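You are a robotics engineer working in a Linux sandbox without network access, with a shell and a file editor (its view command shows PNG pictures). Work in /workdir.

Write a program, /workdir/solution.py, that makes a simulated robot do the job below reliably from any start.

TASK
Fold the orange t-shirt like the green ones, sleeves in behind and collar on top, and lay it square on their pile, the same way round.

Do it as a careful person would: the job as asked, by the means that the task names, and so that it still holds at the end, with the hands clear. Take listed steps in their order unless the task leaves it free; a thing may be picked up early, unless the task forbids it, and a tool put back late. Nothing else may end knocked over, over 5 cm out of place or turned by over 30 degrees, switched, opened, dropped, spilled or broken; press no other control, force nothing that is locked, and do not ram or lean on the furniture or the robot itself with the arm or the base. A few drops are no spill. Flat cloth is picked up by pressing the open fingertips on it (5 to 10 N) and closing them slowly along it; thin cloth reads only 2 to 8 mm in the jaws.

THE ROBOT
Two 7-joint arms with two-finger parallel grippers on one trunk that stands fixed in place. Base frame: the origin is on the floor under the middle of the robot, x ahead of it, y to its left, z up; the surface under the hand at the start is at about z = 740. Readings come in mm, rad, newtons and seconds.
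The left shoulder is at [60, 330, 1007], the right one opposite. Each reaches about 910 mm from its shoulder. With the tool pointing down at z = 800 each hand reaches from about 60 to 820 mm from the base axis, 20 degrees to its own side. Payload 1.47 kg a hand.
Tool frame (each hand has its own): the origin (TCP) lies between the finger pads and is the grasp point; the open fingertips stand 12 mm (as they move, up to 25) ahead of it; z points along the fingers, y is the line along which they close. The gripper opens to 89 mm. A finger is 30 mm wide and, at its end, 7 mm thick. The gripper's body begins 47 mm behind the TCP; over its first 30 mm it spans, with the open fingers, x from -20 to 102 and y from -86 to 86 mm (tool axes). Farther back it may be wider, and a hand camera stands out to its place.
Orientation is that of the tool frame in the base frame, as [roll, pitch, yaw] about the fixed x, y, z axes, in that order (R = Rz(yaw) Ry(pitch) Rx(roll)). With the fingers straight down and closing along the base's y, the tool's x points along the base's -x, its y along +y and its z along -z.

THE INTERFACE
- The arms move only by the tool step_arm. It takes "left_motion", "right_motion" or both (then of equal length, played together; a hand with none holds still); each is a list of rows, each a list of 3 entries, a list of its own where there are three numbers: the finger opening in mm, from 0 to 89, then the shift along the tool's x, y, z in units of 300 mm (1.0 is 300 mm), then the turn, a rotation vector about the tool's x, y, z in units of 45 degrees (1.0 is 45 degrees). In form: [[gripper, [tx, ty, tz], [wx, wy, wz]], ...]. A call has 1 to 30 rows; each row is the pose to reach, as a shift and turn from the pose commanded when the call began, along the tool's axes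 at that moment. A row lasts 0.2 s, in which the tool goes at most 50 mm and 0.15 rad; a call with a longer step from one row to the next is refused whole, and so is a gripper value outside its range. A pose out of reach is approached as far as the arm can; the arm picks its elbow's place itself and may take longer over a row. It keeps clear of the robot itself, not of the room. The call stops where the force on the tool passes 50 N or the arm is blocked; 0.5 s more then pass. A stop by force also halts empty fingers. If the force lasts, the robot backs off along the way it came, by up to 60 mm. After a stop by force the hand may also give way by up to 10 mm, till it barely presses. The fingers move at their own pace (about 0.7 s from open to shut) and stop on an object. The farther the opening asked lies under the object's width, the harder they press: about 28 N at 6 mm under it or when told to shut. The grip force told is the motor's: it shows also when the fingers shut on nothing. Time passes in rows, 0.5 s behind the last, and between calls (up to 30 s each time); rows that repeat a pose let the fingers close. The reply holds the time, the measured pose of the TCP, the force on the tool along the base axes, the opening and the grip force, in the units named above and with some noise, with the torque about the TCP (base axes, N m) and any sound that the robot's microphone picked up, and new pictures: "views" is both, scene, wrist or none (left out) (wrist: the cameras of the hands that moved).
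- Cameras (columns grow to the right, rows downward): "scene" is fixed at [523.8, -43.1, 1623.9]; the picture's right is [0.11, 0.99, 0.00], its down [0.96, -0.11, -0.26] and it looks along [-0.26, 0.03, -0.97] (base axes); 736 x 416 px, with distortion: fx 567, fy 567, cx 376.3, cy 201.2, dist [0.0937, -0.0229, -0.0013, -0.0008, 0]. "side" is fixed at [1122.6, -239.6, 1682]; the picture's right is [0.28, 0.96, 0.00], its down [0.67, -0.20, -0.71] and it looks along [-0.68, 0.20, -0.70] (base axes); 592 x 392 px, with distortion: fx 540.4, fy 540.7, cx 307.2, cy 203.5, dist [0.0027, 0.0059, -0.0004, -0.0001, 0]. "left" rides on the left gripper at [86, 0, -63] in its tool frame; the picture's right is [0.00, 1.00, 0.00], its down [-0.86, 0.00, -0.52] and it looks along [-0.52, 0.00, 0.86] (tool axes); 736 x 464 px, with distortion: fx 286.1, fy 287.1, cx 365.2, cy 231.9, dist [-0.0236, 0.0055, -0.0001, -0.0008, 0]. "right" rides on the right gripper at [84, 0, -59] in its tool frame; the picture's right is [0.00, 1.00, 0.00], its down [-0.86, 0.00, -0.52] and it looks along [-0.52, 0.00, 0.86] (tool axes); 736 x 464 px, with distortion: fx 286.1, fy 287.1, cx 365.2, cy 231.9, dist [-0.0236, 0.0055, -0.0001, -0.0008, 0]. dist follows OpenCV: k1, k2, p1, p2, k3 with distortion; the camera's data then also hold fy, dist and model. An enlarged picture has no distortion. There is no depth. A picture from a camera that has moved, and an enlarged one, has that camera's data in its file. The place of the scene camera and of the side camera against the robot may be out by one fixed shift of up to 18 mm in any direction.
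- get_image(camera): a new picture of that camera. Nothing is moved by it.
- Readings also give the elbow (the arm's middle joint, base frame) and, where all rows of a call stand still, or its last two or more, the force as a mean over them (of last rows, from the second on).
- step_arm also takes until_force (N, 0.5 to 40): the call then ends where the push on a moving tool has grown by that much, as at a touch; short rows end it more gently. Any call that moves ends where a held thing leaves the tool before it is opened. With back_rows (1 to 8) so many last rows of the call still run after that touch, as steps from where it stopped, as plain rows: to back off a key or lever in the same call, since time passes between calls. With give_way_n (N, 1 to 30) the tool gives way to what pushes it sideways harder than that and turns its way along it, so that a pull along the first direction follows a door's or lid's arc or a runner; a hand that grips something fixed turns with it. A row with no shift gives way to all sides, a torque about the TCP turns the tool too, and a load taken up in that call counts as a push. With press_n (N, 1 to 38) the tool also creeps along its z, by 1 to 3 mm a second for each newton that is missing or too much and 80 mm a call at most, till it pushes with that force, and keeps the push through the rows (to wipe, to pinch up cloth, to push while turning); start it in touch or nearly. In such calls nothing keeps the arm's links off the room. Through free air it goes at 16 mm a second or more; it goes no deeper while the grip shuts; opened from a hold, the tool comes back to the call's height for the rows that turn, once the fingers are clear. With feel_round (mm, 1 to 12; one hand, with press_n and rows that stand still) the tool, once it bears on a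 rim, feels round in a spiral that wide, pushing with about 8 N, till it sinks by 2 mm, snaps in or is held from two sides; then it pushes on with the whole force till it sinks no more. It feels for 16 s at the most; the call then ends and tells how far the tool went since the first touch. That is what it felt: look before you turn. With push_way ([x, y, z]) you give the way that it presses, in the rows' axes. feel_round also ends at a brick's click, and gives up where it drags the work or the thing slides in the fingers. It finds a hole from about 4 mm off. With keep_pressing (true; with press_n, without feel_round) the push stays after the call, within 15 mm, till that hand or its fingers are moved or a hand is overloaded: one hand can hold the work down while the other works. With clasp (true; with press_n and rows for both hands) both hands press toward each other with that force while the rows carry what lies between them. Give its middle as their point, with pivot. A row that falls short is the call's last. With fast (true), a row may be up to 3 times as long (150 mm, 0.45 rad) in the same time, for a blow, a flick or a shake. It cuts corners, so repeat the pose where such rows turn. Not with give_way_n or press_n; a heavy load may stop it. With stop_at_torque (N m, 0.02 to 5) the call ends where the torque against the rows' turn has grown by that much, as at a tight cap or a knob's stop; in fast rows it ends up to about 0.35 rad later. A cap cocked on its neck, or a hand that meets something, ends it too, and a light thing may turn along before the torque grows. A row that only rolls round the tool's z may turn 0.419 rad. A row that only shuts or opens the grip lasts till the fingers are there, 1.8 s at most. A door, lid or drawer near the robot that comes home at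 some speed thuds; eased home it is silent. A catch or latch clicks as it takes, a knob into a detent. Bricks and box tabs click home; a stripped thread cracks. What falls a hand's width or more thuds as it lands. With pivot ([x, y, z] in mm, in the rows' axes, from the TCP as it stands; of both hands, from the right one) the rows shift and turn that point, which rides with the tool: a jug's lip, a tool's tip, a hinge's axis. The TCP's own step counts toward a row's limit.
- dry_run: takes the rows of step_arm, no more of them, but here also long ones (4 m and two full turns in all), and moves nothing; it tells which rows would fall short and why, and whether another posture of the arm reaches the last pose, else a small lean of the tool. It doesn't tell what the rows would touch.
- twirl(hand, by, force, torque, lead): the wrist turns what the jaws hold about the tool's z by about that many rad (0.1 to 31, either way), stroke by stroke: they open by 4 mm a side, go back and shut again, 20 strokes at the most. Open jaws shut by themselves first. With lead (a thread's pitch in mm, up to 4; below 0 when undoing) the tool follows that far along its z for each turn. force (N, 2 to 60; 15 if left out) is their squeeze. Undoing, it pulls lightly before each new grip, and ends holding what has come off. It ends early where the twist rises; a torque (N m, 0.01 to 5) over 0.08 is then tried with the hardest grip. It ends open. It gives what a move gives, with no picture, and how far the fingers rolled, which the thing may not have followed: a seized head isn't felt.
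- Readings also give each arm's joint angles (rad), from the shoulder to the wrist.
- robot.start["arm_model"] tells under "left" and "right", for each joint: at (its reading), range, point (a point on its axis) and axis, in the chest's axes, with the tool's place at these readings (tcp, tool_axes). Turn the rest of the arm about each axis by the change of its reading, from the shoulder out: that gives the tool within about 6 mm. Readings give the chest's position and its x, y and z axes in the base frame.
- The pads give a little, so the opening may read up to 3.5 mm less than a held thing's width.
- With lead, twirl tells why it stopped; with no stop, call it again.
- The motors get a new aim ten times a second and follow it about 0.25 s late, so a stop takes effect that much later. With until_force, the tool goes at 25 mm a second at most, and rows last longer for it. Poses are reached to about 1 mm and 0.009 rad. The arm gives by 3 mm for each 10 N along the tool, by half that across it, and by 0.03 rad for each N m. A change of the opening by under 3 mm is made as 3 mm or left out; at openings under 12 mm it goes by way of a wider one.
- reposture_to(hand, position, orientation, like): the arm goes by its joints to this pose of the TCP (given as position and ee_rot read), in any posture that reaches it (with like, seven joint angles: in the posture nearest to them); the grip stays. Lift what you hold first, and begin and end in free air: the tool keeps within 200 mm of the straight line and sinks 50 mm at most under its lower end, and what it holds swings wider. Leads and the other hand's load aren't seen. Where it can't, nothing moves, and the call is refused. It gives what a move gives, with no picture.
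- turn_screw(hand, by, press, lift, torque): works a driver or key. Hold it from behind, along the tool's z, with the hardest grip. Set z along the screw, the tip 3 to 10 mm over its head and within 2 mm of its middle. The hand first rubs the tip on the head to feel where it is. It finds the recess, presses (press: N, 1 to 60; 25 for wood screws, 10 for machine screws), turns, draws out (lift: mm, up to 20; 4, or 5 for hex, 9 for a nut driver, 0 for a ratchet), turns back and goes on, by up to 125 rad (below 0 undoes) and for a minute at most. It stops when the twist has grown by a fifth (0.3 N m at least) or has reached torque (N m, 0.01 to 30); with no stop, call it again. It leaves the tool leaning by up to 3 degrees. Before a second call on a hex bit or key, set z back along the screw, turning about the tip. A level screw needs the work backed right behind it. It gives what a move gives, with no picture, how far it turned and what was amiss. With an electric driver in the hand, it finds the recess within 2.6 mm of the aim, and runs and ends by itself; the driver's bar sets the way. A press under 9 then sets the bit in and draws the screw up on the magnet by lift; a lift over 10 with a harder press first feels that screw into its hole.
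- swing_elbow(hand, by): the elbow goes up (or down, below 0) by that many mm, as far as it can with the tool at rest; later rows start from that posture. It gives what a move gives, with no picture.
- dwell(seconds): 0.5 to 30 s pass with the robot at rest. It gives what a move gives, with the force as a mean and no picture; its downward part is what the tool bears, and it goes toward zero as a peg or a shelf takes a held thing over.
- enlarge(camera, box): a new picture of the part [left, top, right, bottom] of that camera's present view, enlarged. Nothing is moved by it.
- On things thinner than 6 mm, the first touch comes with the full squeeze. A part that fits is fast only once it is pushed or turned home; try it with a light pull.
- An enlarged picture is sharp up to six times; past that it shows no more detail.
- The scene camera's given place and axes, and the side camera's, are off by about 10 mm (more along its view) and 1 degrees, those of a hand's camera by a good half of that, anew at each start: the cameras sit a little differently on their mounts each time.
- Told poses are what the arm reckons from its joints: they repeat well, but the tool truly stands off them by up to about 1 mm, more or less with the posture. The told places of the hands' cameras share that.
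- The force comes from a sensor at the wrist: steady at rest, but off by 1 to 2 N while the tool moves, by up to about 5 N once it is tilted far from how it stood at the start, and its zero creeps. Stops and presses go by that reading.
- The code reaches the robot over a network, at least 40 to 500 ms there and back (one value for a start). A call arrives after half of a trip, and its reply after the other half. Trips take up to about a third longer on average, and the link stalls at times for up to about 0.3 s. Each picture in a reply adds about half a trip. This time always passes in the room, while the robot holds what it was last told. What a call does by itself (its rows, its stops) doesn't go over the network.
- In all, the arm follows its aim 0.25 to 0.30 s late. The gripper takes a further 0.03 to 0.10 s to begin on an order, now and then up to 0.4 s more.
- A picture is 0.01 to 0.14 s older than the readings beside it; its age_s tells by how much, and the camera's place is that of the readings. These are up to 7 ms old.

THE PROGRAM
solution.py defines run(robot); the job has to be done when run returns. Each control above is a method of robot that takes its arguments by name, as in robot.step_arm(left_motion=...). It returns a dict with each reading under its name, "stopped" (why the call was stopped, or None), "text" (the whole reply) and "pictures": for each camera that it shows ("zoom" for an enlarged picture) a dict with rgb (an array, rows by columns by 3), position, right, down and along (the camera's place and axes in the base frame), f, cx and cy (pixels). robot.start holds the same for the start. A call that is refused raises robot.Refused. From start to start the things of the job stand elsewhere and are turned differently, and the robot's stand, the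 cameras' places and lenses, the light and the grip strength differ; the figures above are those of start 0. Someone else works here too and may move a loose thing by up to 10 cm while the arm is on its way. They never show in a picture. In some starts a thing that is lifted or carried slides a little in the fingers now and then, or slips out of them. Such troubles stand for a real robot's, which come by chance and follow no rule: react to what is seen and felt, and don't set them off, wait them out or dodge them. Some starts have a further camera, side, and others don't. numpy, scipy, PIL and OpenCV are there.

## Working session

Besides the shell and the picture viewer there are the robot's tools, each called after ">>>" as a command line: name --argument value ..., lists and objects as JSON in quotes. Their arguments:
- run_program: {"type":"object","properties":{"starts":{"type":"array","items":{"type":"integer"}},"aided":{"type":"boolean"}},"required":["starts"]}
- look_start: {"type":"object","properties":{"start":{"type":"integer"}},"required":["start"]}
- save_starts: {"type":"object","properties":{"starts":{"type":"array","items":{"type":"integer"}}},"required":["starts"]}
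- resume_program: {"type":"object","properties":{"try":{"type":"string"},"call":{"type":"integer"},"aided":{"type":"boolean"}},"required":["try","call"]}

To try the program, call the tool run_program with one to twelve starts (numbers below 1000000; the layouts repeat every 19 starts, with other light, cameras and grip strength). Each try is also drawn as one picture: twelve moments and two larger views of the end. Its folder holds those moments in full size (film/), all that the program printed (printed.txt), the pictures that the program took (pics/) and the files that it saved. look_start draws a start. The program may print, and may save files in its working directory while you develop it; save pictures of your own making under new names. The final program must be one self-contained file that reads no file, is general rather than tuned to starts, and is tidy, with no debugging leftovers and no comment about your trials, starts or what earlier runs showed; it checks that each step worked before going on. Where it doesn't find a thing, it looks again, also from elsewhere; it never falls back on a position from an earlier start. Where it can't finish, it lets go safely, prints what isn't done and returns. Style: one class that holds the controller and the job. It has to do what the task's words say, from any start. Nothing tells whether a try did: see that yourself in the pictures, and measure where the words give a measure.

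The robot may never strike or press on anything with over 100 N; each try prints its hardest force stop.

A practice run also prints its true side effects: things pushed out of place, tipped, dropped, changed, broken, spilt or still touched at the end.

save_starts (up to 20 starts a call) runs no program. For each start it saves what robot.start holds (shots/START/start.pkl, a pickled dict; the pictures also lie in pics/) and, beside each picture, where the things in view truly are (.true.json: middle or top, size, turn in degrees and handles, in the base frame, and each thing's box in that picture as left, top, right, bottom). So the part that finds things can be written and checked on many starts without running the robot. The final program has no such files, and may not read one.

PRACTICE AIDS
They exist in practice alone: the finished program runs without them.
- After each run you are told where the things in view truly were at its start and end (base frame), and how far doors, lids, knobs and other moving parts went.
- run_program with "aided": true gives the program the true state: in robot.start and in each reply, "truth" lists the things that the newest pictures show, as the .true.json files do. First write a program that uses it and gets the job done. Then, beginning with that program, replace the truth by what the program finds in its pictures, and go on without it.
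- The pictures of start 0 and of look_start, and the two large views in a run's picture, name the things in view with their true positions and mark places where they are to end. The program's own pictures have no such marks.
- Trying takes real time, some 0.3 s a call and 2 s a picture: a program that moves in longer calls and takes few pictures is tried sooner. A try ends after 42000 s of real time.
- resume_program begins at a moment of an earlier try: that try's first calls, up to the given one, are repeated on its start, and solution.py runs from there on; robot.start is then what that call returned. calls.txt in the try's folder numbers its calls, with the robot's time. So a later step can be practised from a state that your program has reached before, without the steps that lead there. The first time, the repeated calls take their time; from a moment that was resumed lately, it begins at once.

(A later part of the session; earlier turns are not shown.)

View /workdir/viz/a.png

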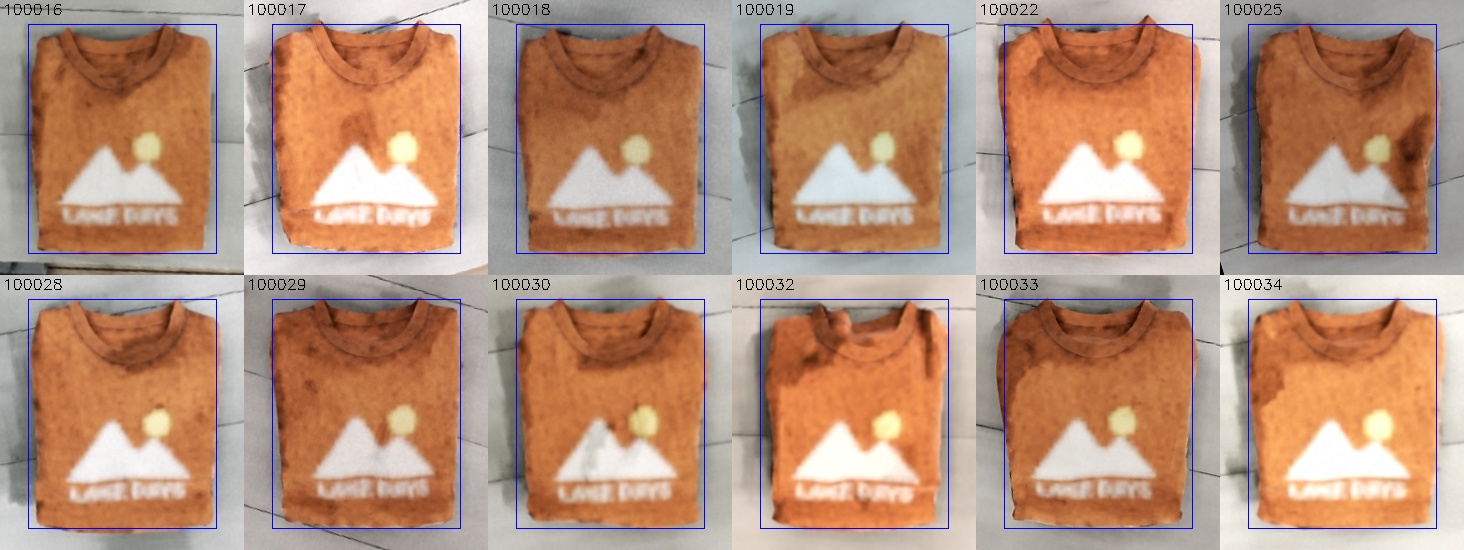

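>>> run_program --starts '[100020,100021,100023,100024,100026,100027,100031,100040,100041,100044,100051,100070]' --aided false

```text
start 100020: the program ran to its end; ended at 199 s after 82 calls; force stops 0; side effects: none; picture: runs/036_start100020/film.png
truly, at the start (base frame, mm): orange t-shirt middle [478.0, 26.0, 742.0], its own corners (two of the hem, then the upper outer ends) [[229.0, 164.0, 742.0], [268.0, -167.0, 742.0], [622.0, -211.0, 743.0], [562.0, 290.0, 742.0]], the middle of its top edge [680.0, 50.0, 742.0], 100% lying open; folded green t-shirt middle [405.0, -422.0, 771.0], turned -104.0 degrees; folded green t-shirt middle [414.0, -422.0, 750.0], turned -106.0 degrees
truly, at the end (base frame, mm): orange t-shirt middle [399.0, -422.0, 798.0], its own corners (two of the hem, then the upper outer ends) [[466.0, -399.0, 785.0], [479.0, -515.0, 793.0], [455.0, -408.0, 786.0], [460.0, -462.0, 794.0]], the middle of its top edge [510.0, -438.0, 783.0], 28% lying open; folded green t-shirt middle [405.0, -422.0, 771.0], turned -104.0 degrees; folded green t-shirt middle [414.0, -422.0, 750.0], turned -106.0 degrees
The orange shirt lies folded on the pile.

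start 100021: the program ran to its end; ended at 194 s after 92 calls; force stops 0; side effects: none; picture: runs/036_start100021/film.png
truly, at the start (base frame, mm): orange t-shirt middle [469.0, 1.0, 742.0], its own corners (two of the hem, then the upper outer ends) [[222.0, 143.0, 742.0], [256.0, -188.0, 742.0], [609.0, -239.0, 743.0], [558.0, 263.0, 743.0]], the middle of its top edge [671.0, 21.0, 742.0], 100% lying open; folded green t-shirt middle [442.0, -404.0, 771.0], turned -104.0 degrees; folded green t-shirt middle [452.0, -405.0, 750.0], turned -107.0 degrees
truly, at the end (base frame, mm): orange t-shirt middle [433.0, -401.0, 796.0], its own corners (two of the hem, then the upper outer ends) [[536.0, -359.0, 791.0], [518.0, -450.0, 788.0], [505.0, -370.0, 793.0], [466.0, -460.0, 803.0]], the middle of its top edge [535.0, -417.0, 784.0], 27% lying open; folded green t-shirt middle [442.0, -404.0, 771.0], turned -104.0 degrees; folded green t-shirt middle [452.0, -405.0, 750.0], turned -107.0 degrees
The orange shirt lies folded on the pile.

start 100023: the program ran to its end; ended at 162 s after 77 calls; force stops 0; side effects: none; picture: runs/036_start100023/film.png
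truly, at the start (base frame, mm): orange t-shirt middle [470.0, 42.0, 742.0], its own corners (two of the hem, then the upper outer ends) [[230.0, 196.0, 742.0], [248.0, -137.0, 742.0], [598.0, -204.0, 743.0], [571.0, 300.0, 743.0]], the middle of its top edge [673.0, 52.0, 742.0], 100% lying open; folded green t-shirt middle [387.0, -375.0, 771.0], turned -80.0 degrees; folded green t-shirt middle [398.0, -363.0, 750.0], turned -83.0 degrees
truly, at the end (base frame, mm): orange t-shirt middle [379.0, -378.0, 797.0], its own corners (two of the hem, then the upper outer ends) [[433.0, -340.0, 785.0], [473.0, -401.0, 783.0], [420.0, -335.0, 800.0], [455.0, -404.0, 803.0]], the middle of its top edge [495.0, -354.0, 783.0], 28% lying open; folded green t-shirt middle [387.0, -375.0, 771.0], turned -80.0 degrees; folded green t-shirt middle [398.0, -363.0, 750.0], turned -83.0 degrees
The orange shirt lies folded on the pile.

start 100024: the program ran to its end; ended at 196 s after 84 calls; force stops 0; side effects: none; picture: runs/036_start100024/film.png
truly, at the start (base frame, mm): orange t-shirt middle [453.0, 33.0, 742.0], its own corners (two of the hem, then the upper outer ends) [[205.0, 174.0, 742.0], [241.0, -157.0, 742.0], [594.0, -206.0, 743.0], [540.0, 296.0, 743.0]], the middle of its top edge [655.0, 54.0, 742.0], 100% lying open; folded green t-shirt middle [445.0, -377.0, 771.0], turned -116.0 degrees; folded green t-shirt middle [454.0, -373.0, 750.0], turned -118.0 degrees
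truly, at the end (base frame, mm): orange t-shirt middle [437.0, -376.0, 797.0], its own corners (two of the hem, then the upper outer ends) [[519.0, -365.0, 794.0], [504.0, -449.0, 783.0], [506.0, -359.0, 797.0], [482.0, -438.0, 804.0]], the middle of its top edge [540.0, -426.0, 783.0], 28% lying open; folded green t-shirt middle [445.0, -377.0, 771.0], turned -116.0 degrees; folded green t-shirt middle [454.0, -373.0, 750.0], turned -118.0 degrees
The orange shirt lies folded on the pile.

start 100026: the program ran to its end; ended at 187 s after 79 calls; force stops 0; side effects: none; picture: runs/036_start100026/film.png
truly, at the start (base frame, mm): orange t-shirt middle [505.0, 73.0, 742.0], its own corners (two of the hem, then the upper outer ends) [[278.0, 245.0, 742.0], [269.0, -87.0, 742.0], [613.0, -182.0, 743.0], [626.0, 322.0, 743.0]], the middle of its top edge [708.0, 68.0, 742.0], 100% lying open; folded green t-shirt middle [344.0, -434.0, 771.0], turned -91.0 degrees; folded green t-shirt middle [354.0, -432.0, 750.0], turned -93.0 degrees
truly, at the end (base frame, mm): orange t-shirt middle [334.0, -434.0, 799.0], its own corners (two of the hem, then the upper outer ends) [[378.0, -394.0, 783.0], [416.0, -458.0, 783.0], [377.0, -394.0, 797.0], [401.0, -469.0, 796.0]], the middle of its top edge [451.0, -427.0, 783.0], 27% lying open; folded green t-shirt middle [344.0, -434.0, 771.0], turned -91.0 degrees; folded green t-shirt middle [354.0, -432.0, 750.0], turned -93.0 degrees
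The orange shirt lies folded on the pile.

start 100027: the program ran to its end; ended at 196 s after 91 calls; force stops 0; side effects: none; picture: runs/036_start100027/film.png
truly, at the start (base frame, mm): orange t-shirt middle [482.0, 44.0, 742.0], its own corners (two of the hem, then the upper outer ends) [[267.0, 230.0, 742.0], [236.0, -101.0, 742.0], [574.0, -218.0, 743.0], [619.0, 285.0, 743.0]], the middle of its top edge [684.0, 25.0, 742.0], 100% lying open; folded green t-shirt middle [400.0, -414.0, 771.0], turned -116.0 degrees; folded green t-shirt middle [408.0, -409.0, 750.0], turned -118.0 degrees
truly, at the end (base frame, mm): orange t-shirt middle [392.0, -415.0, 797.0], its own corners (two of the hem, then the upper outer ends) [[483.0, -408.0, 786.0], [459.0, -491.0, 784.0], [450.0, -414.0, 789.0], [451.0, -464.0, 797.0]], the middle of its top edge [493.0, -470.0, 783.0], 28% lying open; folded green t-shirt middle [400.0, -414.0, 771.0], turned -116.0 degrees; folded green t-shirt middle [409.0, -409.0, 750.0], turned -118.0 degrees
The orange shirt lies folded on the pile.

start 100031: the program ran to its end; ended at 157 s after 75 calls; force stops 0; side effects: none; picture: runs/036_start100031/film.png
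truly, at the start (base frame, mm): orange t-shirt middle [472.0, -11.0, 742.0], its own corners (two of the hem, then the upper outer ends) [[225.0, 131.0, 742.0], [259.0, -200.0, 742.0], [612.0, -251.0, 743.0], [561.0, 251.0, 743.0]], the middle of its top edge [674.0, 9.0, 742.0], 100% lying open; folded green t-shirt middle [418.0, -399.0, 771.0], turned -54.0 degrees; folded green t-shirt middle [422.0, -393.0, 750.0], turned -57.0 degrees
truly, at the end (base frame, mm): orange t-shirt middle [408.0, -402.0, 797.0], its own corners (two of the hem, then the upper outer ends) [[443.0, -340.0, 785.0], [486.0, -368.0, 789.0], [437.0, -377.0, 793.0], [487.0, -391.0, 800.0]], the middle of its top edge [499.0, -328.0, 783.0], 28% lying open; folded green t-shirt middle [418.0, -399.0, 771.0], turned -54.0 degrees; folded green t-shirt middle [422.0, -393.0, 750.0], turned -57.0 degrees
The orange shirt lies folded on the pile.

start 100040: the program ran to its end; ended at 174 s after 77 calls; force stops 0; side effects: none; picture: runs/036_start100040/film.png
truly, at the start (base frame, mm): orange t-shirt middle [469.0, 1.0, 742.0], its own corners (two of the hem, then the upper outer ends) [[222.0, 143.0, 742.0], [256.0, -188.0, 742.0], [609.0, -239.0, 743.0], [558.0, 263.0, 743.0]], the middle of its top edge [671.0, 21.0, 742.0], 100% lying open; folded green t-shirt middle [442.0, -404.0, 771.0], turned -104.0 degrees; folded green t-shirt middle [452.0, -405.0, 750.0], turned -107.0 degrees
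truly, at the end (base frame, mm): orange t-shirt middle [436.0, -406.0, 797.0], its own corners (two of the hem, then the upper outer ends) [[519.0, -377.0, 796.0], [515.0, -463.0, 784.0], [491.0, -398.0, 790.0], [505.0, -434.0, 809.0]], the middle of its top edge [547.0, -427.0, 783.0], 28% lying open; folded green t-shirt middle [442.0, -404.0, 771.0], turned -104.0 degrees; folded green t-shirt middle [452.0, -405.0, 750.0], turned -107.0 degrees
The orange shirt lies folded on the pile.

start 100041: the program ran to its end; ended at 177 s after 84 calls; force stops 0; side effects: none; picture: runs/036_start100041/film.png
truly, at the start (base frame, mm): orange t-shirt middle [481.0, 5.0, 742.0], its own corners (two of the hem, then the upper outer ends) [[224.0, 129.0, 742.0], [282.0, -199.0, 742.0], [638.0, -223.0, 743.0], [549.0, 274.0, 743.0]], the middle of its top edge [681.0, 41.0, 742.0], 100% lying open; folded green t-shirt middle [376.0, -467.0, 771.0], turned -87.0 degrees; folded green t-shirt middle [387.0, -461.0, 750.0], turned -90.0 degrees
truly, at the end (base frame, mm): orange t-shirt middle [365.0, -467.0, 796.0], its own corners (two of the hem, then the upper outer ends) [[430.0, -426.0, 789.0], [446.0, -498.0, 783.0], [414.0, -426.0, 800.0], [442.0, -484.0, 799.0]], the middle of its top edge [483.0, -456.0, 783.0], 28% lying open; folded green t-shirt middle [376.0, -467.0, 771.0], turned -87.0 degrees; folded green t-shirt middle [387.0, -461.0, 750.0], turned -90.0 degrees
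The orange shirt lies folded on the pile.

start 100044: the program ran to its end; ended at 195 s after 84 calls; force stops 0; side effects: none; picture: runs/036_start100044/film.png
truly, at the start (base frame, mm): orange t-shirt middle [483.0, 163.0, 742.0], its own corners (two of the hem, then the upper outer ends) [[240.0, 313.0, 742.0], [264.0, -20.0, 742.0], [616.0, -80.0, 743.0], [579.0, 423.0, 743.0]], the middle of its top edge [685.0, 178.0, 742.0], 100% lying open; folded green t-shirt middle [433.0, -343.0, 771.0], turned -109.0 degrees; folded green t-shirt middle [442.0, -341.0, 750.0], turned -111.0 degrees
truly, at the end (base frame, mm): orange t-shirt middle [429.0, -342.0, 796.0], its own corners (two of the hem, then the upper outer ends) [[517.0, -326.0, 786.0], [507.0, -394.0, 786.0], [487.0, -329.0, 791.0], [488.0, -388.0, 794.0]], the middle of its top edge [538.0, -385.0, 783.0], 29% lying open; folded green t-shirt middle [433.0, -343.0, 771.0], turned -109.0 degrees; folded green t-shirt middle [442.0, -341.0, 750.0], turned -111.0 degrees
The orange shirt lies folded on the pile.

start 100051: the program ran to its end; ended at 179 s after 75 calls; force stops 0; side effects: none; picture: runs/036_start100051/film.png
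truly, at the start (base frame, mm): orange t-shirt middle [491.0, -56.0, 742.0], its own corners (two of the hem, then the upper outer ends) [[243.0, 84.0, 742.0], [279.0, -247.0, 742.0], [633.0, -295.0, 743.0], [577.0, 207.0, 743.0]], the middle of its top edge [693.0, -34.0, 742.0], 100% lying open; folded green t-shirt middle [375.0, -366.0, 771.0], turned -90.0 degrees; folded green t-shirt middle [385.0, -363.0, 750.0], turned -93.0 degrees
truly, at the end (base frame, mm): orange t-shirt middle [365.0, -366.0, 797.0], its own corners (two of the hem, then the upper outer ends) [[445.0, -342.0, 783.0], [450.0, -432.0, 783.0], [420.0, -327.0, 805.0], [427.0, -321.0, 809.0]], the middle of its top edge [478.0, -374.0, 783.0], 27% lying open; folded green t-shirt middle [375.0, -366.0, 771.0], turned -90.0 degrees; folded green t-shirt middle [385.0, -363.0, 750.0], turned -93.0 degrees
The orange shirt lies folded on the pile.

start 100070: the program ran to its end; ended at 173 s after 75 calls; force stops 0; side effects: none; picture: runs/036_start100070/film.png
truly, at the start (base frame, mm): orange t-shirt middle [491.0, -56.0, 742.0], its own corners (two of the hem, then the upper outer ends) [[243.0, 84.0, 742.0], [279.0, -247.0, 742.0], [633.0, -294.0, 743.0], [577.0, 207.0, 743.0]], the middle of its top edge [693.0, -34.0, 742.0], 100% lying open; folded green t-shirt middle [375.0, -366.0, 771.0], turned -90.0 degrees; folded green t-shirt middle [385.0, -363.0, 750.0], turned -93.0 degrees
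truly, at the end (base frame, mm): orange t-shirt middle [364.0, -367.0, 798.0], its own corners (two of the hem, then the upper outer ends) [[429.0, -340.0, 784.0], [450.0, -402.0, 783.0], [439.0, -334.0, 798.0], [415.0, -386.0, 794.0]], the middle of its top edge [481.0, -366.0, 783.0], 27% lying open; folded green t-shirt middle [375.0, -366.0, 771.0], turned -90.0 degrees; folded green t-shirt middle [385.0, -363.0, 750.0], turned -93.0 degrees
The orange shirt lies folded on the pile.
```

```bash
cd /workdir/dev; r=$(ls ../runs | tail -1 | cut -c1-3); echo $r; python3 verify.py $r
```

```text
036
036_start100020 size 195x231 edges near -0 far 2 left 3 right 3 stick 7 4 collar 5 w98 The orange shirt lies folded on the pile.
036_start100021 size 185x228 edges near 1 far -2 left 2 right -6 stick 10 3 collar 7 w95 The orange shirt lies folded on the pile.
036_start100023 size 193x234 edges near -1 far 6 left 2 right 2 stick 8 6 collar 0 w101 The orange shirt lies folded on the pile.
036_start100024 size 192x233 edges near -0 far 4 left -4 right 7 stick 6 10 collar -6 w101 The orange shirt lies folded on the pile.
036_start100026 size 181x228 edges near -5 far 4 left -1 right -7 stick 4 3 collar 3 w98 The orange shirt lies folded on the pile.
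036_start100027 size 188x230 edges near -3 far 3 left -2 right 0 stick 9 5 collar -13 w101 The orange shirt lies folded on the pile.
036_start100031 size 188x233 edges near -1 far 5 left 7 right -8 stick 10 3 collar 9 w102 The orange shirt lies folded on the pile.
036_start100040 size 191x229 edges near -1 far 1 left -3 right 5 stick 4 7 collar -1 w99 The orange shirt lies folded on the pile.
036_start100041 size 190x234 edges near 1 far 4 left 1 right 1 stick 4 3 collar 1 w100 The orange shirt lies folded on the pile.
036_start100044 size 197x234 edges near -2 far 7 left 3 right 5 stick 10 8 collar -9 w97 The orange shirt lies folded on the pile.
036_start100051 size 191x226 edges near -1 far -2 left 1 right 1 stick 8 6 collar -11 w102 The orange shirt lies folded on the pile.
036_start100070 size 191x229 edges near 1 far -1 left -1 right 3 stick 4 7 collar -3 w98 The orange shirt lies folded on the pile.
```

View /workdir/viz/a.png

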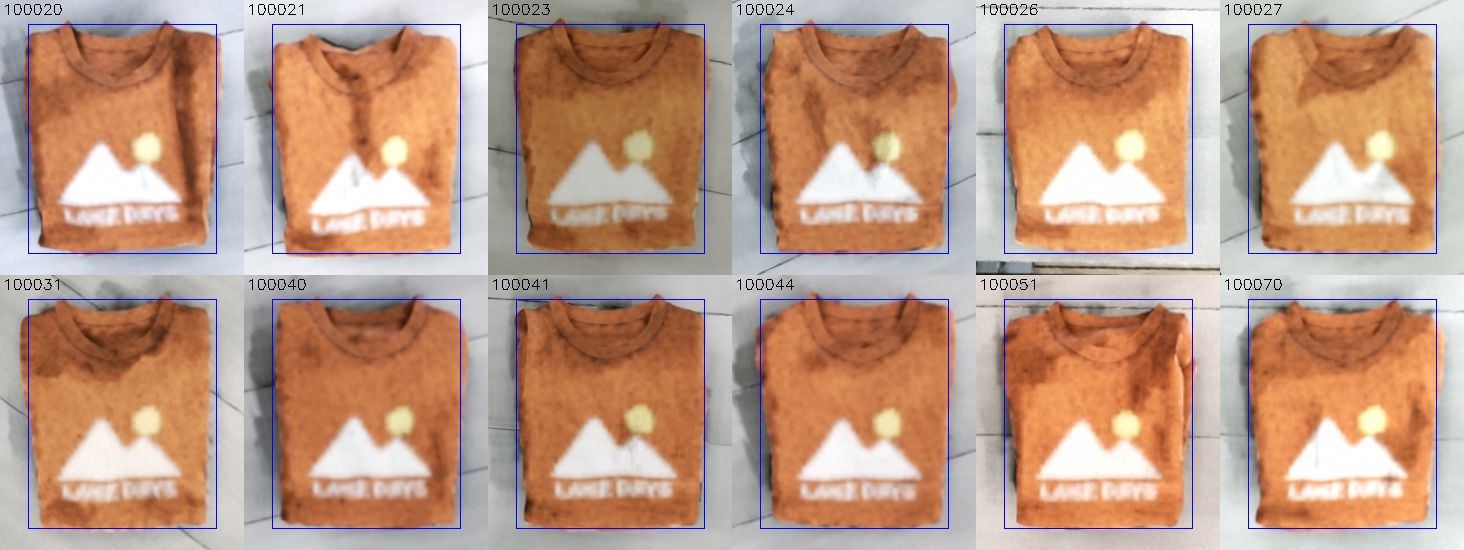

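```bash
cd /workdir; cmp solution.py runs/036_start100070/solution.py && cmp solution.py runs/035_start100016/solution.py && echo "identical to tested"; grep -nE 'open\(|truth|pickle|import |print\(|log\(' solution.py; grep -c '^class ' solution.py
```

```text
identical to tested
11:import cv2
12:import numpy as np
13:from scipy.optimize import least_squares
14:from scipy.spatial import cKDTree
15:from scipy.spatial.transform import Rotation
739:            print('The orange shirt lies folded on the pile.')
741:            print(f'Stopped: {trouble}. Not done: {", ".join(self.to_do)}.')
1
```

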